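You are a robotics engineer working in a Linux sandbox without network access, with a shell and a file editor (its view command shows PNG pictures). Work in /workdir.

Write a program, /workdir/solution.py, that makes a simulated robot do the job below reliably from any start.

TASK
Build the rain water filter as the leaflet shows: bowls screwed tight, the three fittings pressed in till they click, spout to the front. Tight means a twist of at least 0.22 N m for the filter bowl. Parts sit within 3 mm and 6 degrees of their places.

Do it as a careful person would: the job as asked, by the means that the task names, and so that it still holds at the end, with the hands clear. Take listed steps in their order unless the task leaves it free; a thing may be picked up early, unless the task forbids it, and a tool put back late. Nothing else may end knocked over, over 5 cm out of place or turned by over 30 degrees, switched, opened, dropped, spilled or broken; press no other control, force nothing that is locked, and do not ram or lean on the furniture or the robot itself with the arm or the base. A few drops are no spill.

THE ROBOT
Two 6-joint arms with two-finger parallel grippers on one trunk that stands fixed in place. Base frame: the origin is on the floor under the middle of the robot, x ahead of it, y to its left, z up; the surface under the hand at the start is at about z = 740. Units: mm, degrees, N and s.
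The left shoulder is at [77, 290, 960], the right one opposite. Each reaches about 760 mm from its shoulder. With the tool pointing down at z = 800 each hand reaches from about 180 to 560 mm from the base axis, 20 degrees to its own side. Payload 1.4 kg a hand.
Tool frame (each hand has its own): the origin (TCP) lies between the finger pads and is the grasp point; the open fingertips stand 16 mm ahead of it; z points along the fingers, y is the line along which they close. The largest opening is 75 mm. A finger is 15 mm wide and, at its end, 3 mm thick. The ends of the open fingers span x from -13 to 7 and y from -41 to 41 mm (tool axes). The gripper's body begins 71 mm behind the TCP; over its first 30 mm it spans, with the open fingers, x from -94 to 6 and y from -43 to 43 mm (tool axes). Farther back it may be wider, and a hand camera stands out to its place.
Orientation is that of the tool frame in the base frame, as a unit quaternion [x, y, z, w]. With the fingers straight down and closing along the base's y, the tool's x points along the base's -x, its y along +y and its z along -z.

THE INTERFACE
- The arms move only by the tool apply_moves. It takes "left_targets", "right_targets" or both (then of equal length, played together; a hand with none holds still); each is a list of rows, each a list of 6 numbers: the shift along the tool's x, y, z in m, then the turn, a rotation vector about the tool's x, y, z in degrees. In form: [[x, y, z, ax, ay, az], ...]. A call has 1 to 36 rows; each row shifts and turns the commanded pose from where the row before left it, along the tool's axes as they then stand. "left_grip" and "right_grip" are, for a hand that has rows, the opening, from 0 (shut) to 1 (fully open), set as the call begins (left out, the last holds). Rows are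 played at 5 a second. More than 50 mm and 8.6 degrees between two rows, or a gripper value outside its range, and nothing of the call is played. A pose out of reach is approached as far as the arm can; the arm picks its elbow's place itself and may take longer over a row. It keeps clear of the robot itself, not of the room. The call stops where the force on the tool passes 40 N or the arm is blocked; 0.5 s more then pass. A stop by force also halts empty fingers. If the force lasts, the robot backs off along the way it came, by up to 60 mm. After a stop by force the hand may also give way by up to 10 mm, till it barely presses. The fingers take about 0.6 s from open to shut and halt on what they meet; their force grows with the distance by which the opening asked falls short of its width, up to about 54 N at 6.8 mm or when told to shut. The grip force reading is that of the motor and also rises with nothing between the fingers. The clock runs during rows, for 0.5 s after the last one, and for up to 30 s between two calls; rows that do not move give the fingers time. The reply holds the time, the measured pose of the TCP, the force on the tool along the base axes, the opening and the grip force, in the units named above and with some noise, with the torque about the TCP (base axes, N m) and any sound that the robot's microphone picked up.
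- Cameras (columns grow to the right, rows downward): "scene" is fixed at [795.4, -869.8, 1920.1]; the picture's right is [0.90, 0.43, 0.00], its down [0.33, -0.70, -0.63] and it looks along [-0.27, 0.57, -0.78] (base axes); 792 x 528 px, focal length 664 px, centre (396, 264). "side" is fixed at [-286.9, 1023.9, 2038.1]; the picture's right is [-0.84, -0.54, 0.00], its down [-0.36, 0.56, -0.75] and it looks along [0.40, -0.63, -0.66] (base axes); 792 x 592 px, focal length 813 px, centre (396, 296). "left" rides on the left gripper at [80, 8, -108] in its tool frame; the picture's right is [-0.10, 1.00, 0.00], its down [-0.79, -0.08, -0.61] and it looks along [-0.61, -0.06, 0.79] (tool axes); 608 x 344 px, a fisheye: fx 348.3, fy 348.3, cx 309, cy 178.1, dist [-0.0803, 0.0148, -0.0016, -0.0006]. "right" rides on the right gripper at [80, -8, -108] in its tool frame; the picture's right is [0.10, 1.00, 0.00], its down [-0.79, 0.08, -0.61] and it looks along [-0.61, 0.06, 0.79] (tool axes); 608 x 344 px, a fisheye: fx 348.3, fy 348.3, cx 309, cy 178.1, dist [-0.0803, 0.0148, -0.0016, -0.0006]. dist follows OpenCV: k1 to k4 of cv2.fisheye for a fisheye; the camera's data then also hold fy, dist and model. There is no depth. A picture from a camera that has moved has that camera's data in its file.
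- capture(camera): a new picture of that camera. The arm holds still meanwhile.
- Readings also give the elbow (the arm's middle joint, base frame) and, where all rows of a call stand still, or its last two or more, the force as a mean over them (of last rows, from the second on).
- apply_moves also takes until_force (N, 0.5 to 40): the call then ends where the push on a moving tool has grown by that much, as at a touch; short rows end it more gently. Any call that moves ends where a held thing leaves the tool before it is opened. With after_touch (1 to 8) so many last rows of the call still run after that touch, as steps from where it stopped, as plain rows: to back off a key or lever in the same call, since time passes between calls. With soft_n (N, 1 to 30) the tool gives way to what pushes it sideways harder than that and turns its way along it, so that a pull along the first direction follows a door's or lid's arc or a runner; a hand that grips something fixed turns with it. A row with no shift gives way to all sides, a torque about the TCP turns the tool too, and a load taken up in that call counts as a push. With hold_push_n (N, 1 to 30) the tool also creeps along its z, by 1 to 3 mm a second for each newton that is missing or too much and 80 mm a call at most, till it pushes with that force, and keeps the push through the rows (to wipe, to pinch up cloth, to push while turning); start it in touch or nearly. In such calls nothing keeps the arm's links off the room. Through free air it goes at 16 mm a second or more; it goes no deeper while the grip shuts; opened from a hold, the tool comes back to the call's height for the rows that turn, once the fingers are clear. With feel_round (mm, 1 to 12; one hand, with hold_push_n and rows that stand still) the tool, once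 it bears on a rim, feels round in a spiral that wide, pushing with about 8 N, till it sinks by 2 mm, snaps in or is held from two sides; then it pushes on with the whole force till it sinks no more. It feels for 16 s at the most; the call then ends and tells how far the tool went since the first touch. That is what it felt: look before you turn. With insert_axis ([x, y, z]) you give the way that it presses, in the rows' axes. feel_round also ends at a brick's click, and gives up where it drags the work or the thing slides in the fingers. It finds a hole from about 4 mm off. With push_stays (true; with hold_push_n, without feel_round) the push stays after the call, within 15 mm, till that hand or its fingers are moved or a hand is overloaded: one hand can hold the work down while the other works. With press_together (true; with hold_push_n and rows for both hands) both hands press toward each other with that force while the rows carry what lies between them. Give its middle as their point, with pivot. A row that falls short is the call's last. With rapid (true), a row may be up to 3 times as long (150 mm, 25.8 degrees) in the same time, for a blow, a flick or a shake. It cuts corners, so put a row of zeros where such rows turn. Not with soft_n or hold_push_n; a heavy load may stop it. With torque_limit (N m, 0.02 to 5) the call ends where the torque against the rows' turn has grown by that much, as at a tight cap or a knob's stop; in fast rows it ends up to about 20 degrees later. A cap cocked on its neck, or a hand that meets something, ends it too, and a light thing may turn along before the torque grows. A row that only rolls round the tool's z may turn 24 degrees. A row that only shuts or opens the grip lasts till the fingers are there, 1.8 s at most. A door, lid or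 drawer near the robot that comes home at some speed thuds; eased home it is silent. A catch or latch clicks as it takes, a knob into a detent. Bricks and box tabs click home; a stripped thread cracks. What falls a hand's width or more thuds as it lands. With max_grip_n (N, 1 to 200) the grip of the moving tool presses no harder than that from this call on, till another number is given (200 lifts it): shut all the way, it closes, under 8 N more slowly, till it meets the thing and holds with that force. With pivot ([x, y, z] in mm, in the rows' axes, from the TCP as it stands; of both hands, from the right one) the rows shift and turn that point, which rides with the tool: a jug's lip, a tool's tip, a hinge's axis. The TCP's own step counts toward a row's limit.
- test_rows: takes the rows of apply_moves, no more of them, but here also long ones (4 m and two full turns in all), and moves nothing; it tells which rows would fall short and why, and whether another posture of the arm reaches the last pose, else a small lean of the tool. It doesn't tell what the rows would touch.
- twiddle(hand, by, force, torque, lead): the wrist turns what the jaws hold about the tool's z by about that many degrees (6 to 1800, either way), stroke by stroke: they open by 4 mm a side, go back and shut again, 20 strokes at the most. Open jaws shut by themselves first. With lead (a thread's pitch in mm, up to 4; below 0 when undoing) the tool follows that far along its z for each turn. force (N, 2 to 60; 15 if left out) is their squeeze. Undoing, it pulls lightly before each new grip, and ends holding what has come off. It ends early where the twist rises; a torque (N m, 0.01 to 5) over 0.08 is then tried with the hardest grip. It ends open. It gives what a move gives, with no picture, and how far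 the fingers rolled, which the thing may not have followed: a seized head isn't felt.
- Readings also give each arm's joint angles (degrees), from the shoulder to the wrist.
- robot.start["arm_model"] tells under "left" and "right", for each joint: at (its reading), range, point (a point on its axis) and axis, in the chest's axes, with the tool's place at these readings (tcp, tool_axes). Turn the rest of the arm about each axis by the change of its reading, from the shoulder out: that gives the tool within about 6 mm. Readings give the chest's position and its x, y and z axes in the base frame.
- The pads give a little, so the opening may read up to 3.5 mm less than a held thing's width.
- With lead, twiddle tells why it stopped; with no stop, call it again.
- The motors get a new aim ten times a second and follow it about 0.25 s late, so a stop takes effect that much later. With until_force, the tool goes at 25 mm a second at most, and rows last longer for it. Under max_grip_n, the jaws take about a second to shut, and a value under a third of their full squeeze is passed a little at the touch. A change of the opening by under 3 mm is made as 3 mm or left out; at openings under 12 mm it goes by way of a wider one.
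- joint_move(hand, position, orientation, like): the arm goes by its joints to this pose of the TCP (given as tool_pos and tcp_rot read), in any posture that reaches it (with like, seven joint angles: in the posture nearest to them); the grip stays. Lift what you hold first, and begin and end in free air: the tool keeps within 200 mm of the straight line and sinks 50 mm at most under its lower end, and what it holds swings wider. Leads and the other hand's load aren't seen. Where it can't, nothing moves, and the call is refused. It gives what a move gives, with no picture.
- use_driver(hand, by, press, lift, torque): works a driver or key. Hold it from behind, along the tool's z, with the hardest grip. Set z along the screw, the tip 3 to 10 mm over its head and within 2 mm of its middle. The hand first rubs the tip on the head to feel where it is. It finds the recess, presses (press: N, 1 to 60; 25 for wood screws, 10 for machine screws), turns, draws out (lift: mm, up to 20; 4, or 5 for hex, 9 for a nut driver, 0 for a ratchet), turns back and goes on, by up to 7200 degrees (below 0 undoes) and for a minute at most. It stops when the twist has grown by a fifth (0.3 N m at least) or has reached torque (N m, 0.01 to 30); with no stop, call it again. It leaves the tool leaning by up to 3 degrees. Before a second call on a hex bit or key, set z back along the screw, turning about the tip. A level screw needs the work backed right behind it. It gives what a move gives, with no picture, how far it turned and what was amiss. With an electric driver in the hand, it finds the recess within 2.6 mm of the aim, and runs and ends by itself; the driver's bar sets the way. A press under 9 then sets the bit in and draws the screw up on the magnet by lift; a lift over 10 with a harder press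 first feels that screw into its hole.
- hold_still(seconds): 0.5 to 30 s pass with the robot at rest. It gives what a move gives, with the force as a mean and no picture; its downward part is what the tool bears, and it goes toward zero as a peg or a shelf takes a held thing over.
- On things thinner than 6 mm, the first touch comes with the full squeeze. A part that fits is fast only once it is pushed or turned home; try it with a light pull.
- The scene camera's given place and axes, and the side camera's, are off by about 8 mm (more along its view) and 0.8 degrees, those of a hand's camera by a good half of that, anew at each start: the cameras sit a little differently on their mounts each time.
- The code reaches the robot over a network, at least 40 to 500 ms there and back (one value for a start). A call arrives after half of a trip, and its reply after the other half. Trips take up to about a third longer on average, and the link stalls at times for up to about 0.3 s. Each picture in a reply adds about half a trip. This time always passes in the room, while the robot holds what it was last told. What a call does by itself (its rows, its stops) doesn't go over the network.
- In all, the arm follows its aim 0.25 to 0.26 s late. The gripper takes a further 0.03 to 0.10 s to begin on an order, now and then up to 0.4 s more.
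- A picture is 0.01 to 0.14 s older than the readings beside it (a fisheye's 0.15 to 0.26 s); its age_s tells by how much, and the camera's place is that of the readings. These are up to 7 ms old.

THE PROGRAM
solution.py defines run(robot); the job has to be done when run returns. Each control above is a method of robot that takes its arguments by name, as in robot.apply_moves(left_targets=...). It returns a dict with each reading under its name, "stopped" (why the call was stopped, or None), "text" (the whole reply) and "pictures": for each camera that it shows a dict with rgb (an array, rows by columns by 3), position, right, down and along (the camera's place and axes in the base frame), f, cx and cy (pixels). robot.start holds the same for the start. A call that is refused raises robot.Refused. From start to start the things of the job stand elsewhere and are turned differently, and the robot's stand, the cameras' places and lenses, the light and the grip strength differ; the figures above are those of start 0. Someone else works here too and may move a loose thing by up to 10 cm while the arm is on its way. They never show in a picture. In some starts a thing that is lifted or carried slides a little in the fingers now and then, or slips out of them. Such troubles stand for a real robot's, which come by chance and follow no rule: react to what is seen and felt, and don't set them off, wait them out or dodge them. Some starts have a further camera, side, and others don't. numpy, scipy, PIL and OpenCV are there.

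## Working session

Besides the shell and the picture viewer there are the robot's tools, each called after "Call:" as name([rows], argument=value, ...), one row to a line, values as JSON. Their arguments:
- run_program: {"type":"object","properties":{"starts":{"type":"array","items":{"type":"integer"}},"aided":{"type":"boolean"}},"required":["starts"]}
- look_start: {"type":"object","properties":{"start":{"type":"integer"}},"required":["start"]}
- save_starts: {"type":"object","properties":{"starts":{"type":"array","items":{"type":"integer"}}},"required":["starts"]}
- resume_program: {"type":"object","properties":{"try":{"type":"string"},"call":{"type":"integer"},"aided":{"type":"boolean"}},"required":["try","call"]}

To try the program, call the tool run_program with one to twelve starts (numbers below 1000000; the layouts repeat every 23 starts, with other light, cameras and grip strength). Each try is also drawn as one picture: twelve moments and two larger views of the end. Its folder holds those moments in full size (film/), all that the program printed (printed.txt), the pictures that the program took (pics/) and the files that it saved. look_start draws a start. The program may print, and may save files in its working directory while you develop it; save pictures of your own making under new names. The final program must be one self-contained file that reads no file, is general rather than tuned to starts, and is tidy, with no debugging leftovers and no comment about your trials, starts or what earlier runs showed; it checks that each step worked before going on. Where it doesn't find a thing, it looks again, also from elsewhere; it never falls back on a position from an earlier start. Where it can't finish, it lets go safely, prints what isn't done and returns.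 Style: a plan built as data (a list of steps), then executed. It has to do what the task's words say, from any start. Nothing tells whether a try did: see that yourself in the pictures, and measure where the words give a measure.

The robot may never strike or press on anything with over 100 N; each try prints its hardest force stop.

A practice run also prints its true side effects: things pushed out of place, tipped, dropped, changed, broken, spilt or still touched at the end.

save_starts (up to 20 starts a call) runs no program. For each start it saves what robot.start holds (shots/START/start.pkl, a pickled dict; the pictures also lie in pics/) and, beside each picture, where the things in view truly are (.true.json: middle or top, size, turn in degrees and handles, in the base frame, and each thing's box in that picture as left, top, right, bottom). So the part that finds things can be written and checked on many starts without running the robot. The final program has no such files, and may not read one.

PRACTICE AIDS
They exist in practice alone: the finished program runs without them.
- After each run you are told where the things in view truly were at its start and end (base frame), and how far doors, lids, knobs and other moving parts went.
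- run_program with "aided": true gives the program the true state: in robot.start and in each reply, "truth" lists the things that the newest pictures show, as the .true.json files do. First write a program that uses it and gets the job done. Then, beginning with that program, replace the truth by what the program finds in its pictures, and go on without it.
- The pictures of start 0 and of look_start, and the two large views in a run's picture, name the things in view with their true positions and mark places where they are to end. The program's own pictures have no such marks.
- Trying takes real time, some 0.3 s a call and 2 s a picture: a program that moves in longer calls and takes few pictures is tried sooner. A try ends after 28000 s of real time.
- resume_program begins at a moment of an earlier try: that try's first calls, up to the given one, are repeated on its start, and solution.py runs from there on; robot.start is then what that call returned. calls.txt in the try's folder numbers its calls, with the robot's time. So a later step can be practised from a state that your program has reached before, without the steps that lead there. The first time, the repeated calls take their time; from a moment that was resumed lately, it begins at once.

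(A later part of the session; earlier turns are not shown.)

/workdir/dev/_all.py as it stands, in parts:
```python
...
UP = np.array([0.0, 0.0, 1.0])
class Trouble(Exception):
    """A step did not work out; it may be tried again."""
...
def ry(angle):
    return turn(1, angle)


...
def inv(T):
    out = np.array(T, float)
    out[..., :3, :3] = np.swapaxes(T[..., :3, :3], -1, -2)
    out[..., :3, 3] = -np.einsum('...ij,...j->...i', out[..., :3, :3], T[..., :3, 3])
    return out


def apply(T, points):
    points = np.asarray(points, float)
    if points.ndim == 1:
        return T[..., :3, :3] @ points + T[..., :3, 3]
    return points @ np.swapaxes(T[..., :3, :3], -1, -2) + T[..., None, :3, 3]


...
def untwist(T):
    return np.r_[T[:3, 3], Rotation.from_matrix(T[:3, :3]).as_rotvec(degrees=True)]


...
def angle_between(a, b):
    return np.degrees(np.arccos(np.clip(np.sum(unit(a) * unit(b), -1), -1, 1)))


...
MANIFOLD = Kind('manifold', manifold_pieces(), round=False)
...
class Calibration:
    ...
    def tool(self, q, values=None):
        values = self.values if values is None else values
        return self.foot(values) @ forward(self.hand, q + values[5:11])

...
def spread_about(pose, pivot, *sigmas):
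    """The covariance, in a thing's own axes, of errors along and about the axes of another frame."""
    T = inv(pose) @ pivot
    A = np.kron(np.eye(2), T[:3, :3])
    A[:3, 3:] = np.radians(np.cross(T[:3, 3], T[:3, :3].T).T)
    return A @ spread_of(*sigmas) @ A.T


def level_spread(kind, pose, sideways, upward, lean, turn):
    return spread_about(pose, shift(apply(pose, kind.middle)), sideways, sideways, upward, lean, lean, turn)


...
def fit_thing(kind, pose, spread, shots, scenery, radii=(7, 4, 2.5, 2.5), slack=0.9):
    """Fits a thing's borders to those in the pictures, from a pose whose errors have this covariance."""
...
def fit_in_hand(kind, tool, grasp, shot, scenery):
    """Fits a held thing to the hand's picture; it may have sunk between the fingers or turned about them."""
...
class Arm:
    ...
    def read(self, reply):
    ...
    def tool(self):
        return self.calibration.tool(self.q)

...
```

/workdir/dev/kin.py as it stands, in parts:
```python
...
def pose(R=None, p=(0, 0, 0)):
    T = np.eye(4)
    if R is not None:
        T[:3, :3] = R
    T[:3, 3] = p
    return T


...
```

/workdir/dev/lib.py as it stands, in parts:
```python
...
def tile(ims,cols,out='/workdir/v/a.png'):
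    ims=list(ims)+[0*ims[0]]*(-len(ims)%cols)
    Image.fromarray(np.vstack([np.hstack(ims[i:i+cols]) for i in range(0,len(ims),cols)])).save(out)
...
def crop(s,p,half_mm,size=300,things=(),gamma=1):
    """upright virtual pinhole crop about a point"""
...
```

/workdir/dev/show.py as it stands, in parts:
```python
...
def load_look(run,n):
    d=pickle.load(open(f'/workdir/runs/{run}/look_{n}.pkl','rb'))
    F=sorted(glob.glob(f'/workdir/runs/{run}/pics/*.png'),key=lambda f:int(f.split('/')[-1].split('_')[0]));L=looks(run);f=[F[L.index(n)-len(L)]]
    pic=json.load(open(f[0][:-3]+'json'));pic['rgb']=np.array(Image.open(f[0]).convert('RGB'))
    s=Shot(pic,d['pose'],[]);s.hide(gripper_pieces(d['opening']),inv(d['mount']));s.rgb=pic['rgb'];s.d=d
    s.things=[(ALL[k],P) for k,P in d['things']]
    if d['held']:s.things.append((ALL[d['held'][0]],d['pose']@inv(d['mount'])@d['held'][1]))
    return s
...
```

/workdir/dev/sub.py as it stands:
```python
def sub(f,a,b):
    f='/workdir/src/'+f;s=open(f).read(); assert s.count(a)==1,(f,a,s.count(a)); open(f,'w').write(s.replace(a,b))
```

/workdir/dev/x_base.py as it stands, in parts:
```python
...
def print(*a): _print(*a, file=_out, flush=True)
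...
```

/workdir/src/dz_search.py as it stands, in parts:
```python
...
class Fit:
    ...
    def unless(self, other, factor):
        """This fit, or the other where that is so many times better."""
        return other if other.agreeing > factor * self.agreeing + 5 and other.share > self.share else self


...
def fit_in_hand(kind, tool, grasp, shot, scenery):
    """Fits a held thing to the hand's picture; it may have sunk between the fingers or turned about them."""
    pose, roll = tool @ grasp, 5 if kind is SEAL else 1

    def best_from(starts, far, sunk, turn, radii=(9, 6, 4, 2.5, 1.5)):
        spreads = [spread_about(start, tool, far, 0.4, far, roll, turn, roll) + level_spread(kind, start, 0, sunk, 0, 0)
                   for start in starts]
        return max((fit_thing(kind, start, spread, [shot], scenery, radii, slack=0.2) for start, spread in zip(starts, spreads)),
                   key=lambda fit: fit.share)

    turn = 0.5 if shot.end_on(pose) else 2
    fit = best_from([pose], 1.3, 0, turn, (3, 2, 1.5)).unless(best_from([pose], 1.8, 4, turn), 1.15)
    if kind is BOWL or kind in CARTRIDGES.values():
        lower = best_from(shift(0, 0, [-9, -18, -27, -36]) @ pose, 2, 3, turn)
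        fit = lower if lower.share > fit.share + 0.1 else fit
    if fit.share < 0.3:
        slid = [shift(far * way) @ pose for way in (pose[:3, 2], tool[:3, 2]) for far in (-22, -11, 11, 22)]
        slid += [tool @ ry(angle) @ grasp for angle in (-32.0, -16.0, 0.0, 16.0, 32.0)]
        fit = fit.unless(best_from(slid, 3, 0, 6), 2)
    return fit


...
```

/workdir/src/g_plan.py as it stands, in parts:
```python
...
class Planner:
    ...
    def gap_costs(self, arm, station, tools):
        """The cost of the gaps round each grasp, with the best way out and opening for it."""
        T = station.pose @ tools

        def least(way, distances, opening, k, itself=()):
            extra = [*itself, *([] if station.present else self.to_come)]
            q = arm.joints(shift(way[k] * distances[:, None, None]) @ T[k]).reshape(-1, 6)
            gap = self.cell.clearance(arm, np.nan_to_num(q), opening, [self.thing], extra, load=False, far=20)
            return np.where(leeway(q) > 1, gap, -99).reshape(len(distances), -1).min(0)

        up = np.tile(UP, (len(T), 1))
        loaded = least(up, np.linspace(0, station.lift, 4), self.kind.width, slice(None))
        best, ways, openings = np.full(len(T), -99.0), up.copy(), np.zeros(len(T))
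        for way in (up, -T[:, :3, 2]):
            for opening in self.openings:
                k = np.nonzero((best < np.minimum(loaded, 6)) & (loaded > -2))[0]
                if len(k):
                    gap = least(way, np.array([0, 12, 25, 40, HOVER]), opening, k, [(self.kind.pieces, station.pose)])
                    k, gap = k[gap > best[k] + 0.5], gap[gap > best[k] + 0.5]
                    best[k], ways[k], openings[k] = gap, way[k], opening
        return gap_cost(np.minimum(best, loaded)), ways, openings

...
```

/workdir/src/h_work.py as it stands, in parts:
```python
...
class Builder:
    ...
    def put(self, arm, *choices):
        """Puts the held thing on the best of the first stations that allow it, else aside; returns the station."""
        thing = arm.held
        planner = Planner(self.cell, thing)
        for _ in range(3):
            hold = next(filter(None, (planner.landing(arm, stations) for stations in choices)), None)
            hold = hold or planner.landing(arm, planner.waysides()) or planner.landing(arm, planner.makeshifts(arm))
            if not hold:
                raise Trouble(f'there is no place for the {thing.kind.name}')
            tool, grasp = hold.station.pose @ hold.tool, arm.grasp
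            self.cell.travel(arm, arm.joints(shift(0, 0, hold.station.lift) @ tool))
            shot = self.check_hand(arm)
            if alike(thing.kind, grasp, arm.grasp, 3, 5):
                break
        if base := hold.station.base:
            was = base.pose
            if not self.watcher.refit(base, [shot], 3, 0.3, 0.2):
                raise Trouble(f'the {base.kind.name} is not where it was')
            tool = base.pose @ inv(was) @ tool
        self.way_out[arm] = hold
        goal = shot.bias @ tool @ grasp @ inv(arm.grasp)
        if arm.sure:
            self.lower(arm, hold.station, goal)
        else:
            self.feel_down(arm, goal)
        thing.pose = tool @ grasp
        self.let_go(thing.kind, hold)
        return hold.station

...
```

```bash
cd /workdir; cat src/d_vision.py; cat dev/t48.py; cat dev/t49.py
```

```text
# ---------------------------------------------------------------- pictures

def lead(a, b):
    return (a - b) / (a + b + 0.03)


def hue(r, g, b):
    return (r - g) / np.maximum(r - b, 0.02)


def oddness(r, g, b):
    """How much a pixel differs from those around it, as on a mirror."""
    grey = np.log(r + g + b + 0.2)
    around = cv2.medianBlur(np.clip(grey * 60 + 100, 0, 255).astype(np.uint8), 51) / 60 - 100 / 60
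    return np.maximum(np.abs(grey - around), 1.5 * cv2.morphologyEx(grey, cv2.MORPH_GRADIENT, np.ones((2, 2))))


# How much a pixel has a colour, from its red, green and blue as shares of the table's.
COLOURS = {
    'blue': lambda r, g, b: ramp(lead(b, r), 0.32, 0.5),
    'grey': lambda r, g, b: ramp(lead(b, r), 0.5, 0.32) * ramp(g, 0.26, 0.52),
    'hole': lambda r, g, b: ramp(g, 0.58, 0.35),
    'dark': lambda r, g, b: ramp(np.maximum(r, b), 0.75, 0.45),
    'black': lambda r, g, b: ramp(np.maximum(r, b), 0.6, 0.36),
    'white': lambda r, g, b: ramp(lead(b, r), 0.02, 0.07) * ramp(lead(b, r), 0.3, 0.2) * ramp(g, 0.45, 0.75),
    'glass': lambda r, g, b: ramp(lead(b, r), 0.02, 0.07) * ramp(lead(b, r), 0.45, 0.3) * ramp(g, 0.3, 0.5),
    'red': lambda r, g, b: ramp(lead(r, g), 0.2, 0.33) * ramp(r, 0.2, 0.35),
    'orange': lambda r, g, b: ramp(lead(r, b), 0.2, 0.4) * ramp(hue(r, g, b), 0.6, 0.48) * ramp(r, 0.55, 0.9),
    'brass': lambda r, g, b: ramp(lead(r, b), 0.14, 0.3) * ramp(hue(r, g, b), 0.38, 0.28) * ramp(r, 0.2, 0.4),
    'wood': lambda r, g, b: ramp(lead(r, b), 0.04, 0.34) * ramp(r, 0.15, 0.3),
    'chrome': lambda r, g, b: ramp(cv2.GaussianBlur(oddness(r, g, b), (0, 0), 1), 0.1, 0.25),
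}


class Shot:
    """A picture with the pose of its camera."""

    def __init__(self, picture, pose, tints):
        self.lens, self.pose = Lens(picture), pose
        rgb = picture['rgb'].astype(np.float32)
        some = rgb[::3, ::3].reshape(-1, 3) + 1
        top = some.max(1)
        some = some[(top - some.min(1) < 0.4 * top) & (some[:, 0] > some[:, 2]) & (top > 75)]
        if len(some) < 100:
            raise Trouble('the picture shows no table')
        tints.append(np.median(some / some[:, 1:2], 0))
        tint = np.median(tints, 0)
        apart = norm(some / some[:, 1:2] - tint)
        self.raw = rgb / (tint * np.median(some[apart <= max(0.06, np.percentile(apart, 10)), 1])).astype(np.float32)
        self.blind = np.zeros(rgb.shape[:2], np.uint8)
        self.maps, self.covers = {}, {}

    def map(self, colour):
        if colour not in self.maps:
            self.maps[colour] = COLOURS[colour](*cv2.split(cv2.GaussianBlur(self.raw, (0, 0), 0.7)))
        return self.maps[colour]

    def pixels(self, points):
        return self.lens.project(apply(inv(self.pose), points))

    def sees(self, points, border=4):
        pixels = self.pixels(points)
        return self.lens.inside(pixels, border) & (pick(self.blind, pixels) == 0)

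    def end_on(self, pose):
        """Tells whether the camera looks along the axis of a thing at this pose."""
        return abs(unit(pose[:3, 3] - self.pose[:3, 3]) @ pose[:3, 2]) > 0.9

    def paint(self, canvas, piece, T, value, corner=(0, 0)):
        """Fills the piece's silhouette; T is its pose in the camera."""
        points = apply(T, piece.polygon(inv(T)[:3, 3]))
        if len(points) and points[:, 2].max() > 0:
            cv2.fillPoly(canvas, [np.round((self.lens.project(points) - corner) * 8).astype(np.int32)], value, shift=3)

    def hide(self, pieces, T):
        for piece in pieces:
            self.paint(self.blind, piece, T, 1)
        self.blind = cv2.dilate(self.blind, np.ones((5, 5), np.uint8))

    def cover(self, scenery):
        """For each pixel, the height and the colour of the known thing that it shows."""
        step = 4
        pixels = np.dstack(np.meshgrid(*[np.arange(1.5, n, step) for n in self.lens.size]))
        rays = self.lens.rays(pixels.reshape(-1, 2))
        reach, colours = np.full(len(rays), 1e7), np.full(len(rays), 'table', 'U8')
        for pieces, T in scenery:
            key = (id(pieces), T.tobytes())
            if key not in self.covers:
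                _, colour, distance = first_hit([(pieces, inv(self.pose) @ T)], rays)
                where = np.nonzero(distance < 1e7)[0]
                self.covers[key] = (where, colour[where], distance[where])
            where, colour, distance = self.covers[key]
            nearer = distance < reach[where]
            reach[where[nearer]], colours[where[nearer]] = distance[nearer], colour[nearer]
        heights = np.where(reach < 1e7, self.pose[2, 3] + reach * (rays @ self.pose[2, :3]), 0)
        return heights.reshape(pixels.shape[:2]), colours.reshape(pixels.shape[:2])

    def usable(self, colour, height, cover):
        """The pixels that tell whether something of this colour is at this height."""
        heights, colours = cover
        free = (colours == 'table') | ((heights < height) & np.isin(colours, ('wood', 'blue')) & (colours != colour))
        free = cv2.resize(free.astype(np.uint8), None, fx=4, fy=4, interpolation=cv2.INTER_NEAREST)
        return (cv2.erode(free, np.ones((5, 5), np.uint8))[:len(self.blind), :self.blind.shape[1]] > self.blind).astype(np.float32)

    def step_along(self, colour, pixels, normals, radius, blind=True):
        """How far along each normal the colour ends, and whether such an end is there."""
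        s = np.arange(-radius - 2.5, radius + 2.51, 0.5)
        line = pixels[:, None] + s[:, None] * normals[:, None]
        total = np.cumsum(sample(self.map(colour), line), 1)
        drop = (2 * total[:, 5:-5] - total[:, :-10] - total[:, 10:]) / 5
        if blind:
            hidden = np.cumsum(sample(self.blind, line), 1)
            drop[hidden[:, 10:] > hidden[:, :-10]] = 0
        s = s[5:-5] + 0.25
        best = np.argmax(drop * (1 - 0.4 * (s / (radius + 1)) ** 2), 1)
        offset, found = s[best], drop[np.arange(len(best)), best] > (0.2 if colour == 'wood' else 0.35)
        across = normals[:, None, ::-1] * (1, -1)
        for _ in range(2):
            line = pixels[:, None] + (offset[:, None] + np.arange(-3, 3.01, 0.5))[..., None] * normals[:, None]
            profile = sum(sample(self.raw, line + a * across) for a in (-1, 0, 1))
            outer = profile[:, -2:].mean(1)
            contrast = profile[:, :2].mean(1) - outer
            share = np.einsum('nsk,nk->ns', profile - outer[:, None], contrast) / (norm(contrast) ** 2 + 1e-6)[:, None]
            offset = offset + np.clip(share[:, 2:-2].sum(1) * 0.5 - 2.25, -1.5, 1.5)
        return offset, found & (np.abs(offset) < radius + 1)

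    def match(self, pieces, T, radius, others=(), wanted=None, blind=True, slack=0.001):
        """Pairs the borders of a thing at T (in the camera) with the picture's."""
        points, normals, inner, outer = self.lens.borders(pieces, T, others)
        pixels = self.lens.project(apply(T, points))
        flip = ~np.isin(inner, list(COLOURS)) & np.isin(outer, [p.colour for p in pieces])
        flip = (flip | (np.isin(inner, ('chrome', 'steel', 'white')) & (outer == 'blue'))) & (wanted is None)
        inner, normals = np.where(flip, outer, inner), np.where(flip[:, None], -normals, normals)
        use = np.isin(inner, list(COLOURS))
        if blind:
            use &= pick(self.blind, pixels) == 0
        if wanted:
            use &= wanted(points, inner, outer)
        found = np.zeros(len(points), bool)
        for colour in set(inner[use]):
            k = use & (inner == colour)
            offset, found[k] = self.step_along(colour, pixels[k], normals[k], radius, blind)
            pixels[k] += offset[:, None] * normals[k]
        return Edges(self.lens, points[found], normals[found], pixels[found], int(use.sum()), slack)


@dataclass
class Edges:
    """Points of a thing, and where the picture has them across their borders; all may be off by slack pixels together."""
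    lens: Lens
    points: np.ndarray
    normals: np.ndarray
    pixels: np.ndarray
    expected: int
    slack: float

    def errors(self, T):
        return np.sum((self.lens.project(apply(T, self.points)) - self.pixels) * self.normals, 1)

    def weighed(self, errors, scale):
        """The errors' weights, the covariance of the common offset, and what is left of the errors without it."""
        left = errors
        for widen in (3, 1.5, 1):
            weight = 0.25 / ((widen * scale) ** 2 + left ** 2)
            spread = np.linalg.inv(self.normals.T @ (self.normals * weight[:, None]) + np.eye(2) / self.slack ** 2)
            left = errors - self.normals @ spread @ self.normals.T @ (weight * errors)
        return weight, spread, left

    def agreeing(self, T):
        return int(np.sum(np.abs(self.weighed(self.errors(T), 0.7)[2]) < 1.2))

    def equations(self, T, pivot, scale):
        """The normal equations for twisting the thing about the pivot; both poses are in the camera."""
        errors = self.errors(T)
        slope = np.transpose([(self.errors(shift(0.01 * axis) @ T) - errors) / 0.01 for axis in pivot[:3, :3].T])
        J = np.c_[slope, np.radians(np.cross(apply(inv(pivot) @ T, self.points), slope))]
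        weight, spread, left = self.weighed(errors, scale)
        shared = J.T @ (self.normals * weight[:, None])
        return J.T @ (J * weight[:, None]) - shared @ spread @ shared.T, J.T @ (weight * left)


def align(views, pose, spread, radii, start=None, sense=1):
    """Moves a pose (whose errors have this covariance) till borders fit.

    Each view is a function of the pose, which gives the thing's and the pivot's poses in its camera, and a function
    that matches borders there; sense is -1 where the pose is the camera's. Returns the pose, the pictures' normal equations, the borders that agree and expected.
    """
    stiffness, best = np.linalg.inv(spread), pose if start is None else start
    for radius in radii:
        matches = [match(place(best)[0], radius) for place, match in views]
        for scale in (radius / 2, radius / 3, radius / 4):
            parts = [m.equations(*place(best), max(scale, 0.5)) for m, (place, _) in zip(matches, views)]
            H, g = sum(p[0] for p in parts), sense * sum(p[1] for p in parts)
            step = -np.linalg.solve(H + stiffness, g + stiffness @ untwist(inv(pose) @ best))
            best, g = best @ twist(step), g + H @ step
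    agreeing = sum(m.agreeing(place(best)[0]) for m, (place, _) in zip(matches, views))
    return best, H, g, agreeing, sum(m.expected for m in matches)


def spread_of(*sigmas):
    return np.diag(np.repeat(np.array(sigmas, float), 6 // len(sigmas)) ** 2)


def plan_view(shot, colour, height, xs, ys):
    """How much each point of a level plane shows this colour; nought where it is not in view."""
    points = np.stack(np.broadcast_arrays(xs[None], ys[:, None], height), -1)
    return sample(shot.map(colour), shot.pixels(points)) * shot.sees(points)


def find_manifold(shots):
    """The manifold's pose, roughly, from cameras that are only roughly known."""
    cell = 5.0
    xs, ys = np.arange(100, 1000, cell), np.arange(-800, 800, cell)
    blue = sum(plan_view(s, 'blue', TABLE + 25, xs, ys) for s in shots)
    u, v = np.meshgrid(np.arange(-130, 131, cell), np.arange(-270, 271, cell))
    best = (0.0, None)
    for yaw in range(-20, 21, 4):
        x, y, _ = np.abs(np.moveaxis(apply(rz(-yaw), np.dstack([u, v, 0 * u])), -1, 0))
        shape = np.where((x < 45) & (y < 218), 1, np.where((x > 75) | (y > 235), -0.3, 0)).astype(np.float32)
        fit = cv2.matchTemplate(blue.astype(np.float32), shape, cv2.TM_CCORR) / np.sum(shape > 0) * (1 - abs(yaw) / 100)
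        row, column = np.unravel_index(fit.argmax(), fit.shape)
        if fit.max() > max(best[0], 0.4):
            best = (fit.max(), shift(xs[column] + 130, ys[row] + 270, TABLE) @ rz(yaw))
    return best[1]


def aim_at_manifold(shot, body, pose):
    """The camera's pose, turned so that the manifold's body covers the picture's blue."""
    pad, size = 25, shot.lens.size // 4
    blue = cv2.resize((2 * shot.map('blue') - 1) * (shot.blind == 0), tuple(size), interpolation=cv2.INTER_AREA)
    rays = shot.lens.rays(np.dstack(np.meshgrid(*[np.arange(-pad, n + pad) * 4 + 1.5 for n in size])).reshape(-1, 2))
    best = (-np.inf, None)
    for roll in (-6, -3, 0, 3, 6):
        T = inv(pose) @ shot.pose @ rz(roll)
        covered = np.isfinite(body.hit(T[:3, 3], rays @ T[:3, :3].T)).reshape(size[::-1] + 2 * pad)
        fit = cv2.matchTemplate(covered.astype(np.float32), blue.astype(np.float32), cv2.TM_CCORR)
        down, right = np.degrees((np.array(np.unravel_index(fit.argmax(), fit.shape)) - pad) * 4 / shot.lens.focal[0])
        if fit.max() > best[0]:
            best = (fit.max(), shot.pose @ rz(roll) @ ry(right) @ rx(-down))
    return best[1]


class Calibration:
    """Where an arm's tool and camera truly are, for given joint readings, learnt from pictures.

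    The unknowns are a shift and lean of the arm's foot, the joints' offsets and the twist of the camera's mount.
    """
    PRIOR = np.array([25, 25, 15, 0.6, 1.5, 3, 1, 1, 3, 2, 3, 3, 3, 6, 0.4, 0.4, 0.4])
    PLAY = np.array([-0.19, -0.07, -0.03, -0.05, -0.08, -0.05])
    SCATTER = spread_of(0.6, 0.12)
    MIDDLE = shift(450, 0, 800)

    def __init__(self, hand):
        self.hand, self.values, self.spread = hand, np.zeros(17), np.diag(self.PRIOR ** 2)
        self.sightings, self.finger_sightings = [], []

    def foot(self, values):
        return self.MIDDLE @ twist(np.r_[values[:5], 0]) @ inv(self.MIDDLE)

    def mount(self, values=None):
        return nominal_mount(self.hand) @ twist((self.values if values is None else values)[11:])

    def tool(self, q, values=None):
        values = self.values if values is None else values
        return self.foot(values) @ forward(self.hand, q + values[5:11])

    def joints(self, T):
        return inverse(self.hand, inv(self.foot(self.values)) @ T) - self.values[5:11]

    def handle(self, q, values=None):
        """A frame near the tool that is fixed to the camera."""
        return self.tool(q, values) @ self.mount(values) @ inv(nominal_mount(self.hand))

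    def slopes(self, q, poses):
        """How far the handles lie from the poses, and how that changes with the unknowns."""
        def apart(values):
            T = inv(poses) @ self.handle(q, values)
            return np.c_[T[:, :3, 3], Rotation.from_matrix(T[:, :3, :3]).as_rotvec(degrees=True)]
        now = apart(self.values)
        return now, np.stack([(apart(self.values + d) - now) / 0.01 for d in 0.01 * np.eye(17)], -1)

    @staticmethod
    def loosened(H, g, scatter):
        keep = np.linalg.inv(np.eye(6) + H @ scatter)
        return keep @ H, keep @ g

    def solve(self):
        for _ in range(2):
            H, g = np.diag(self.PRIOR ** -2.0), self.values / self.PRIOR ** 2
            for mount, Hk, gk in self.finger_sightings:
                H[11:, 11:] += Hk
                g[11:] += gk + Hk @ untwist(inv(mount) @ self.mount())
            if self.sightings:
                q, poses, Hs, gs = (np.array(a) for a in zip(*self.sightings))
                apart, J = self.slopes(q, poses)
                pull = gs + np.einsum('nij,nj->ni', Hs, apart)
                misfit = np.einsum('ni,nij,nj->n', pull, np.linalg.inv(Hs + 1e-3 * np.eye(6)), pull)
                trust = 1 / (1 + misfit / max(15, 3 * np.median(misfit)))
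                H += np.einsum('n,nia,nij,njb->ab', trust, J, Hs, J, optimize=True)
                g += np.einsum('n,nia,ni->a', trust, J, pull)
            self.spread = np.linalg.inv(H)
            self.values = self.values - self.spread @ g

    def learn_mount(self, shot, opening):
        """Fits the camera's mount to the fingers in its picture."""
        fingers = gripper_pieces(opening)
        view = (lambda mount: (inv(mount), np.eye(4)),
                lambda T, radius: shot.match(fingers, T, radius, wanted=lambda p, *_: p[:, 2] > -54, blind=False))
        mount, H, g, agreeing, expected = align([view], nominal_mount(self.hand), spread_of(*self.PRIOR[11:]),
                                                (25, 16, 10, 6, 3, 2), self.mount(), -1)
        if agreeing > 0.5 * expected:
            self.finger_sightings.append((mount, *self.loosened(H, g, spread_of(0.3, 0.1))))
            self.solve()

    def camera(self, q, sighting=None):
        """The camera's pose, with what its own picture says about it."""
        handle = self.handle(q)
        if sighting:
            _, pose, H, g = sighting
            handle = handle @ twist(-self.SCATTER @ (g + H @ untwist(inv(pose) @ handle)))
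        return handle @ nominal_mount(self.hand)

    def learn(self, shot, q, manifold, others=()):
        """Fits the camera's pose to the manifold in its picture; returns the sighting, if there is one."""
        def wanted(points, inner, outer):
            return np.where(inner == 'blue', (points[:, 2] > 5) & (points[:, 2] < DECK + 0.1) & (outer == 'table'),
                            (inner == 'hole') | (outer == 'blue'))

        def match(T, radius):
            camera = manifold.pose @ inv(T)
            return shot.match(manifold.pieces, T, radius, [(p, inv(camera) @ at) for p, at in others], wanted)

        mount, handle = nominal_mount(self.hand), self.handle(q)
        J = self.slopes(q[None], handle[None])[1][0]
        spread = J @ self.spread @ J.T + self.SCATTER
        doubt = math.sqrt(np.trace(spread[:3, :3])) + 4 * math.sqrt(np.trace(spread[3:, 3:]))
        start = aim_at_manifold(shot, manifold.pieces[0], manifold.pose) @ inv(mount) if doubt > 12 else handle
        view = (lambda P: (inv(P @ mount) @ manifold.pose, inv(mount)), match)
        radii = (20, 14, 9, 6, 3, 2) if doubt > 12 else (10, 6, 3, 2) if doubt > 4 else (6, 3, 2)
        handle, H, g, agreeing, expected = align([view], handle, 4 * spread, radii, start, -1)
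        if agreeing < max(30, 0.55 * expected):
            return None
        self.sightings.append((q, handle, *self.loosened(H, g, self.SCATTER)))
        self.solve()
        return self.sightings[-1]
exec(open('/workdir/dev/t42.py').read())
import re
NAMES={'seal':'rubber seal','bowl':'filter bowl','gauge':'pressure gauge','spout':'outlet spout'}
def cases(name,prefixes=('026','029','035','036','038','039')):
  for run in sorted(os.path.basename(r) for p in prefixes for r in glob.glob(f'/workdir/runs/{p}_*')):
    if not os.path.exists(f'/workdir/runs/{run}/film.png'):continue
    txt=open(f'/workdir/runs/{run}/out.txt').read();first=True
    off=np.median([eval(x) for x in re.findall(r"\('[a-z ]+', '(\[[^]]*\])'\)",txt)],0);off=np.round(off/50)*50
    for n in looks(run)[15:]:
        d=pickle.load(open(f'/workdir/runs/{run}/look_{n}.pkl','rb'))
        if not d['held']:first=True
        if not d['held'] or d['held'][0]!=name or not re.search(r'^ *%d +\d+   inhand'%n,txt,8) or not first:continue
        first=False
        s=load_look(run,n);kind,pose=s.things[-1];tool=d['pose']@inv(d['mount']);M=d['M']
        M0=shift(490+50*round((M[0,3]-490)/50),10+50*round((M[1,3]-10)/50),740)@shift(off)
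        T=[(apply(M@inv(M0),t['centre']),t['tilt']) for t in d['truth'] or [] if t['name']==NAMES.get(kind.name,kind.name)]
        if T:yield (run,n,s,kind,pose,tool,[(MANIFOLD.pieces,M)]+[(k.pieces,Q) for k,Q in s.things[:-1]],*min(T,key=lambda c:norm(c[0]-apply(pose,kind.middle))))
def centre(kind,P):
    c=apply(P,kind.corners);return apply(P,kind.middle)
if sys.argv[1:]==['spout']:
  for run,n,s,kind,pose,tool,scen,c,tilt in cases('spout'):
    o='%-12s %4d %s err0 %4.1f dtilt %3.0f'%(run,n,'E' if s.end_on(pose) else ' ',norm(c-apply(pose,kind.middle)),tilt-angle_between(pose[:3,2],UP))
    for col in('white','glass'):
        for p in SPOUT.pieces[:2]:p.colour=col
        F=fit_in_hand(kind,tool,inv(tool)@pose,s,scen)
        o+=' | %3d/%3d err %4.1f dtilt %3.0f'%(F.agreeing,F.expected,norm(c-apply(F.pose,kind.middle)),tilt-angle_between(F.pose[:3,2],UP))
    print(o)
exec(open('/workdir/dev/t48.py').read())
out=[]
for name in sys.argv[1:]:
  for run,n,s,kind,pose,tool,scen,c,tilt in cases(name,('035','036','038','039','042')):
    def f(st,far,sunk,radii=(9,6,4,2.5,1.5)):
        return fit_thing(kind,st,spread_about(st,tool,far,.4,far,1,2,1)+level_spread(kind,st,0,sunk,0,0),[s],scen,radii,slack=.2)
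    b=f(pose,1.3,0,(3,2,1.5)).unless(f(pose,1.8,4),1.15);A=[f(shift(0,0,z)@pose,2,3) for z in(-9,-18,-27,-36)]
    A=[a for a in A if norm(a.pose[:3,3]-b.pose[:3,3])>4];a=max(A,key=lambda a:a.share)
    e=lambda F:norm(c-apply(F.pose,kind.middle))
    out.append((a.share-b.share,'%s %d %s base %d/%d e%.1f | ax %d/%d e%.1f'%(run,n,name[:5],b.agreeing,b.expected,e(b),a.agreeing,a.expected,e(a))))
for d,t in sorted(out)[-9:]:print('%.2f'%d,t)
print(len(out))
```

```bash
cd /workdir; export OMP_NUM_THREADS=1 OPENBLAS_NUM_THREADS=1; cat dev/t42.py | head -20; cat dev/lib.py | head -60; cat > dev/t50.py <<'E'
exec(open('/workdir/dev/t42.py').read())
run,n='044_start79',764
s=load_look(run,n);d=s.d;kind,pose=s.things[-1];tool=d['pose']@inv(d['mount']);M=d['M']
scen=[(MANIFOLD.pieces,M)]+[(k.pieces,Q) for k,Q in s.things[:-1]]
print(np.round(inv(tool)@pose,2));print([t for t in d['truth'] if 'spout' in t['name']])
print(M)
grasp=inv(tool)@pose
ims=[]
def bf(start,far=3,sunk=0,turn=6):
    return fit_thing(kind,start,spread_about(start,tool,far,.4,far,1,turn,1)+level_spread(kind,start,0,sunk,0,0),[s],scen,(9,6,4,2.5,1.5),slack=.2)
F=fit_in_hand(kind,tool,grasp,s,scen);print('result',F.agreeing,F.expected,untwist(inv(tool)@F.pose@inv(grasp)).round(1))
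ims.append(crop(s,apply(pose,kind.middle),60,300,[(kind.pieces,F.pose)]))
for a in (-48.,-32.,-16.,0.,16.,32.,48.):
    F=bf(tool@ry(a)@grasp);print(a,F.agreeing,F.expected,untwist(inv(tool)@F.pose@inv(grasp)).round(1),angle_between(F.pose[:3,2],UP).round())
    ims.append(crop(s,apply(pose,kind.middle),60,300,[(kind.pieces,F.pose)]))
tile(ims,4)
E
python3 dev/t50.py
```

```text
import sys;a=sys.argv;__name__='x'
exec(open('/workdir/dev/show.py').read())
def case(run,calls,kind,verbose=True,rests=None):
    S=[load_look(run,n) for n in calls];M=S[0].d['M']
    M0=shift(490+50*round((M[0,3]-490)/50),10+50*round((M[1,3]-10)/50),740)
    name={'gauge':'pressure gauge','spout':'outlet spout'}.get(kind.name,kind.name)
    t=[t for s in S for t in s.d['truth'] if t['name']==name][-1];c=apply(M@inv(M0),t['centre'])
    scen=[(MANIFOLD.pieces,M)]+[(k.pieces,P) for k,P in S[0].things if k is not kind]
    se=Search(S,c[:2]-190,c[:2]+190)
    print('true tilt',t['tilt'],'z',t['centre'][2])
    if verbose:
      for f,P in se.guesses(kind,rests or kind.rests,scen,4):
        V=best_views(kind,P,S);F=fit_thing(kind,P,level_spread(kind,P,5,2,6,10),V,scen,(7,4,2.5,2.5))
        print('  %.2f'%f,np.round(apply(P,kind.middle)-c),'tilt%d yaw%d'%(angle_between(P[:3,2],UP),heading(P[:3,2])),'->',np.round(apply(F.pose,kind.middle)-c),'tilt%d yaw%d'%(angle_between(F.pose[:3,2],UP),heading(F.pose[:3,2])),F.agreeing,F.expected)
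    for F in se.find(kind,scen,3,rests,lean=6):print('FOUND',np.round(apply(F.pose,kind.middle)-c,1),'tilt%d yaw%d'%(angle_between(F.pose[:3,2],UP),heading(F.pose[:3,2])),F.agreeing,F.expected)
    return S
import glob,sys,pickle,os
_n=os.environ.get('UPTO','z')
exec(compile(''.join(open(f).read() for f in sorted(glob.glob('/workdir/src/*.py')) if os.path.basename(f)[0]<=_n),'/workdir/dev/_all.py','exec'))
open('/workdir/dev/_all.py','w').write(''.join(open(f).read() for f in sorted(glob.glob('/workdir/src/*.py'))))
from PIL import Image
np.set_printoptions(precision=2,suppress=True,linewidth=190)
def tile(ims,cols,out='/workdir/v/a.png'):
    ims=list(ims)+[0*ims[0]]*(-len(ims)%cols)
    Image.fromarray(np.vstack([np.hstack(ims[i:i+cols]) for i in range(0,len(ims),cols)])).save(out)
def dots(im,uv,scale,col=(255,255,0)):
    for u,v in (uv+.5)*scale-.5: cv2.circle(im,(int(round(u)),int(round(v))),0 if scale<2 else 1,col,-1)
import json
def true_manifold(M): return shift(490+50*round((M[0,3]-490)/50),10+50*round((M[1,3]-10)/50),740)
def load_shots(run):
    """shots with poses in the true base frame"""
    M,truth,S=pickle.load(open(f'/workdir/runs/{run}/shots.pkl','rb'));Mt=true_manifold(M);out=[];tints={h:[] for h in SIDE}
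    for d in S:
        s=Shot(d['pic'],Mt@inv(M)@d['pose'],tints[d['hand']]);s.hide(gripper_pieces(d['opening']),inv(d['mount']));s.rgb=d['pic']['rgb'];s.truth=d['truth'];s.sighted=d['sighted'];s.hand=d['hand'];out.append(s)
    return Mt,truth,out
def crop(s,p,half_mm,size=300,things=(),gamma=1):
    """upright virtual pinhole crop about a point"""
    eye=s.pose[:3,3];V=frame(eye,p-eye,np.cross(p-eye,UP));k=half_mm/norm(p-eye)
    a=(np.arange(size)+.5-size/2)/(size/2)*k;u,v=np.meshgrid(a,a)
    im=cv2.remap(s.rgb,*[np.ascontiguousarray(x,'f4') for x in np.moveaxis(s.pixels(apply(V,np.dstack([u,v,1+0*u]))),-1,0)],cv2.INTER_CUBIC)
    if gamma!=1: im=(255*(im/255.)**gamma).astype('u1')
    for pieces,T in things:
        P=s.lens.borders(pieces,inv(s.pose)@T,spacing=2.5)[0] if isinstance(pieces,list) else pieces
        X=apply(inv(V)@T,P)
        for x,y in X[:,:2]/X[:,2:]/k*size/2+size/2-.5: cv2.circle(im,(int(round(x)),int(round(y))),0,(255,0,255),-1)
    return im
def nearest(S,p,n=2):
    ok=[s for s in S if s.sees(p+np.array([[0,0,0],[14,0,0],[-14,0,0],[0,14,0],[0,-14,0]]),12).all()]
    return sorted(ok,key=lambda s:norm(s.pose[:3,3]-p))[:n]
RUNS=['010_start0','010_start6','010_start10','011_start7','011_start8','011_start11','011_start16','011_start20','011_start22']
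def all_truth(T,S):
    out=list(T)
    for s in S:
        for t in s.truth or []:
            old=[o for o in out if o['name']==t['name'] and norm(np.array(o['centre'])-t['centre'])<5]
            if not old:out.append(t)
    return out
[[-0.1   0.38 -0.92 12.87]
 [ 0.97  0.26  0.   -0.  ]
 [ 0.24 -0.89 -0.39 21.18]
 [ 0.    0.    0.    1.  ]]
[{'name': 'outlet spout', 'centre': [531.0, -349.0, 824.0], 'size': [21.0, 63.0, 52.0], 'yaw': -157.0, 'tilt': 33, 'foot_top_z': [790.0, 859.0]}]
[[   1.    0.    0.  540.]
 [   0.    1.    0. -195.]
 [   0.    0.    1.  740.]
 [   0.    0.    0.    1.]]
result 19 101 [23.1  0.7  6.2 -0.1  1.6  0.7]
-48.0 3 52 [  1.7  -1.5   0.   -4.7 -48.   -5.2] 46.0
-32.0 3 41 [ -0.1   1.3   2.2   4.7 -27.6   3.8] 26.0
-16.0 7 48 [ -2.1   0.9  -0.2   3.2 -15.5   2. ] 14.0
0.0 5 63 [ 3.3 -0.8  0.8 -3.5  1.8 -1.5] 4.0
16.0 11 71 [ 1.8 -0.5 -0.1 -2.  18.1 -0.3] 20.0
32.0 8 74 [ 1.9 -0.4  0.6 -2.8 34.  -0.2] 36.0
48.0 10 75 [ 1.1 -1.5 -0.2 -6.3 48.5 -0.2] 50.0
```

View /workdir/v/a.png

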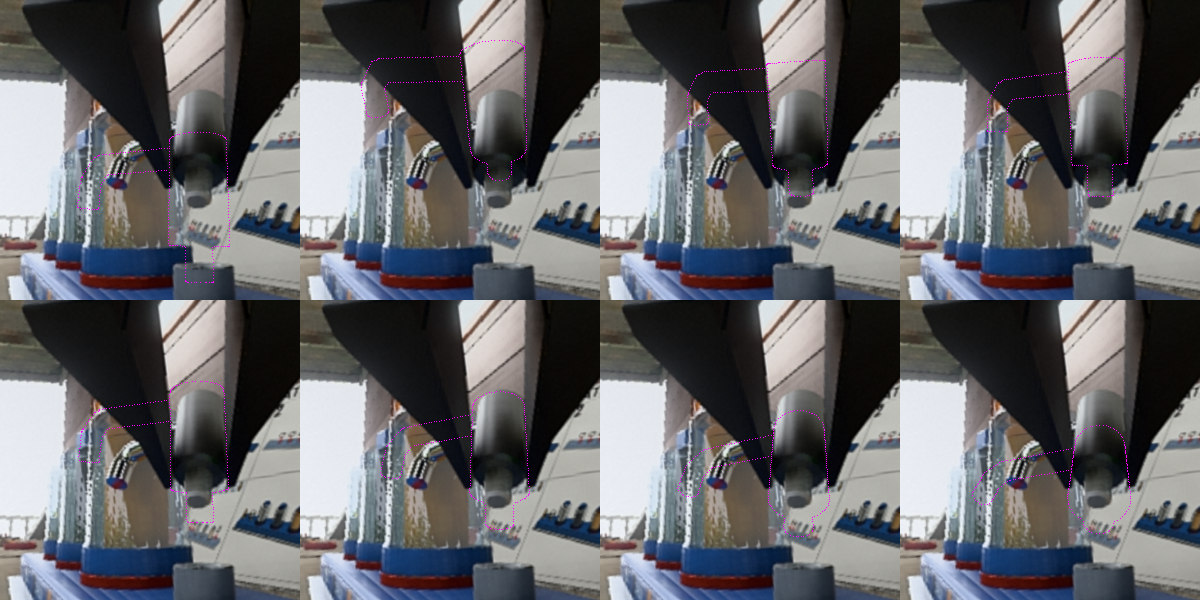

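```bash
cd /workdir; export OMP_NUM_THREADS=1 OPENBLAS_NUM_THREADS=1; rm -rf src_ctx9; cp -r src src_ctx9; cat dev/sub.py; cat resume.sh; python3 - <<'E'
exec(open('/workdir/dev/sub.py').read())
sub('dz_search.py',"""        fit = fit.unless(best_from(slid, 3, 0, 6), 2)
""","""        moved = best_from(slid, 3, 0, 6)
        fit = fit.unless(moved, 2) if moved.share > 0.3 else fit
""")
sub('g_plan.py',"""        up = np.tile(UP, (len(T), 1))
""","""        up, itself = np.tile(UP, (len(T), 1)), [(self.kind.pieces, station.pose)] if arm.sure or not arm.held else []
""")
sub('g_plan.py',"""opening, k, [(self.kind.pieces, station.pose)])""","""opening, k, itself)""")
sub('g_plan.py',"""        def least(way, distances, opening, k, itself=()):
            extra = [*itself, *([] if station.present else self.to_come)]""","""        def least(way, distances, opening, k, more=()):
            extra = [*more, *([] if station.present else self.to_come)]""")
sub('h_work.py',"""            if not hold:
                raise Trouble(f'there is no place for the {thing.kind.name}')""","""            if not hold:
                arm.sure = False
                raise Trouble(f'there is no place for the {thing.kind.name}')""")
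E
./resume.sh 044_start79 750
```

```text
def sub(f,a,b):
    f='/workdir/src/'+f;s=open(f).read(); assert s.count(a)==1,(f,a,s.count(a)); open(f,'w').write(s.replace(a,b))
#!/bin/bash
# resume.sh RUN CALL [dev files]
cd /workdir; r=$1; c=$2; shift; shift
python3 -c "
import base64,zlib
print('STATE=%r;CALL=$c'%base64.b64encode(zlib.compress(open('runs/$r/state_$c.pkl','rb').read())).decode())" > /tmp/state.py
./mk.sh /tmp/state.py dev/x_log.py "$@"
```

Call:
resume_program(try="runs/044_start79", call=750, aided=true)

```text
start 79: the program ran to its end; ended at 2291 s after 236 calls; force stops 0; side effects: none; picture: runs/045_start79/film.png
truly, at the start (base frame, mm): rubber seal middle [324.0, 44.0, 759.0], turned -72.0 degrees; pleated cartridge middle [415.0, 252.0, 781.0], turned 2.0 degrees; rubber seal middle [352.0, -42.0, 759.0], turned -72.0 degrees; carbon cartridge middle [588.0, 147.0, 781.0], turned 14.0 degrees; rubber seal middle [375.0, -127.0, 759.0], turned -73.0 degrees; resin cartridge middle [498.0, 183.0, 781.0], turned 99.0 degrees; filter bowl middle [648.0, -452.0, 789.0], turned -110.0 degrees; filter bowl middle [418.0, -594.0, 768.0], turned 74.0 degrees; filter bowl middle [478.0, -488.0, 768.0], turned 1.0 degrees; hose tail middle [429.0, -231.0, 750.0], turned 11.0 degrees; pressure gauge middle [429.0, -130.0, 765.0], turned -9.0 degrees; outlet spout middle [314.0, -452.0, 748.0], turned 70.0 degrees; seal rest middle [352.0, -42.0, 748.0], turned -72.0 degrees; fittings holder middle [370.0, -360.0, 751.0], turned -90.0 degrees
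truly, at the end (base frame, mm): rubber seal middle [540.0, -105.0, 775.0], turned 37.0 degrees; pleated cartridge middle [540.0, -105.0, 813.0], turned -82.0 degrees; rubber seal middle [539.0, -200.0, 775.0], turned 23.0 degrees; carbon cartridge middle [540.0, -200.0, 813.0], turned -21.0 degrees; rubber seal middle [539.0, -296.0, 775.0], turned -112.0 degrees; resin cartridge middle [539.0, -295.0, 813.0], turned 54.0 degrees; filter bowl middle [540.0, -105.0, 827.0], turned -116.0 degrees; filter bowl middle [540.0, -200.0, 827.0], turned -109.0 degrees; filter bowl middle [540.0, -295.0, 827.0], turned 162.0 degrees; hose tail middle [540.0, 7.0, 798.0], turned -108.0 degrees; pressure gauge middle [540.0, -40.0, 794.0], turned -55.0 degrees; outlet spout middle [519.0, -368.0, 800.0], turned -89.0 degrees; fittings holder middle [370.0, -360.0, 751.0], turned -90.0 degrees
```

```bash
cd /workdir; cat runs/045_start79/out.txt | cut -c1-200
```

```text
 751 1810 == place spout -178.0 cpu1
 751 1810  take spout r q[-36,51,92,57,88,-19] tilt24 roll8 o43
 756 1836   aim at[312,-453,749] tilt90 yaw159 | true-est[1.9,1.4,-1.3] tilt90 yaw70 129/236
 761 1845   gripped 19.5 miss [-0.8,0.9,0.5] 
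 764 1854   inhand [0.0] [0.0,0.0,0.0] 11/65 10/64 o19.5 at[528,-355,836] tilt1 yaw-134 | true-est[4.9,5.5,-6.1] tilt29 yaw-145 bias None
 764 1854   lower r q[-27,51,89,28,22,-83] tilt67 roll0 o43 back to [540.0,-368.0,776.9]
 771 1868    push 3 [2.5,-175.6,42.0] F [2.8,0.1,4.8]
 779 1882    push 3 [2.3,-175.3,42.4] F [2.5,0.3,4.9]
 787 1897    push 3 [1.8,-175.7,42.8] F [-0.5,3.8,5.7]
 794 1910    push 3 [1.9,-175.1,42.3] F [0.9,2.0,5.2]
 800 1922    push 3 [1.5,-177.0,44.0] F [1.3,2.0,5.2]
 811 1940    push 3 [2.3,-175.5,41.7] F [1.6,1.2,5.6]
 821 1959    push 3 [2.1,-175.9,43.1] F [2.0,0.1,4.4]
 832 1979    push 3 [2.6,-175.0,42.2] F [1.6,0.9,5.1]
 841 1995    push 3 [0.7,-177.2,44.4] F [0.8,1.7,5.5]
 852 2014    push 3 [2.2,-175.3,42.2] F [1.9,1.5,4.6]
 860 2028    push 3 [1.3,-177.0,44.3] F [-0.7,2.8,5.7]
 868 2043    push 3 [2.7,-174.8,41.5] F [3.4,-2.4,5.0]
 876 2058    push 3 [2.1,-175.9,42.7] F [1.4,1.9,5.5]
 891 2083    push 3 [2.1,-175.4,42.0] F [1.3,2.2,5.0]
 899 2097    push 3 [0.6,-177.7,44.6] F [-2.0,5.6,5.4]
 909 2115    push 3 [1.0,-176.2,43.5] F [-2.3,6.3,5.8]
 919 2133    push 3 [2.6,-175.4,41.4] F [-0.3,4.2,5.5]
 929 2150    push 3 [2.4,-175.0,40.4] F [-1.1,2.9,6.5]
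 929 2150    down [2.4,3.0,3.5] F [-1.1,2.9,6.5]
 937 2168  SEEK spout at[526,-354,802] tilt0 yaw-135 | true-est[5.3,9.7,0.1] tilt26 yaw-143 23/163
 943 2182   found at[533,-345,801] tilt24 yaw-138 | true-est[-1.7,0.9,1.1] tilt26 yaw-143 30/204
 943 2182   confirm at[533,-345,801] tilt24 yaw-138 | true-est[-1.7,0.9,1.1] tilt26 yaw-143 30/204
 943 2182  take spout r q[-15,53,66,59,83,94] tilt6 roll-2 o43
 948 2207   aim at[532,-344,801] tilt24 yaw-138 | true-est[-0.9,0.4,0.6] tilt26 yaw-143 140/172
 951 2214   gripped 19.5 miss [0.0,-0.4,-0.4] 
 954 2219   inhand [-0.2] [0.8,0.3,-0.1] 48/92 55/102 o19.5 at[527,-355,836] tilt1 yaw-136 | true-est[-1.1,-0.4,-0.9] tilt3 yaw-136 bias None
 954 2219   lower r q[-24,58,67,56,60,78] tilt29 roll0 o43 back to [540.0,-368.0,776.9]
 964 2239    push 3 [-0.0,-177.5,38.5] F [0.4,1.8,3.3]
 964 2239    down [-0.0,0.5,1.6] F [0.4,1.8,3.3]
 972 2256   confirm at[525,-353,802] tilt3 yaw-134 | true-est[-0.1,0.5,-0.8] tilt3 yaw-134 111/181
 972 2256 == press spout -178.0 cpu22
 972 2256   astray 44.4 at[525,-353,802] tilt3 yaw-134 | true-est[-0.1,0.5,-0.8] tilt3 yaw-134 111/181
 974 2264   aim at[526,-354,803] tilt0 yaw-134 | true-est[-0.6,0.9,-1.8] tilt3 yaw-134 111/181
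 977 2270   gripped 19.5 miss [0.3,-0.1,0.2] r q[-10,53,63,55,95,47] tilt7 roll0 o43
 978 2273   astray 44.4 at[525,-353,802] tilt3 yaw-134 | true-est[-0.1,0.5,-0.8] tilt3 yaw-134 111/181
 979 2273   astray -0.2 at[519,-368,801] tilt1 yaw-89 | true-est[-0.3,0.0,-0.1] tilt2 yaw-89 58/108
 980 2276    push 6 [-0.4,-177.5,36.5] F [3.1,-2.5,9.4]
 981 2278 heard: snap
 981 2278    push 12 [-0.3,-178.1,35.2] F [-0.9,-1.8,8.6]
The filter is built.
 986 2290 END pics 15 cpu23
```

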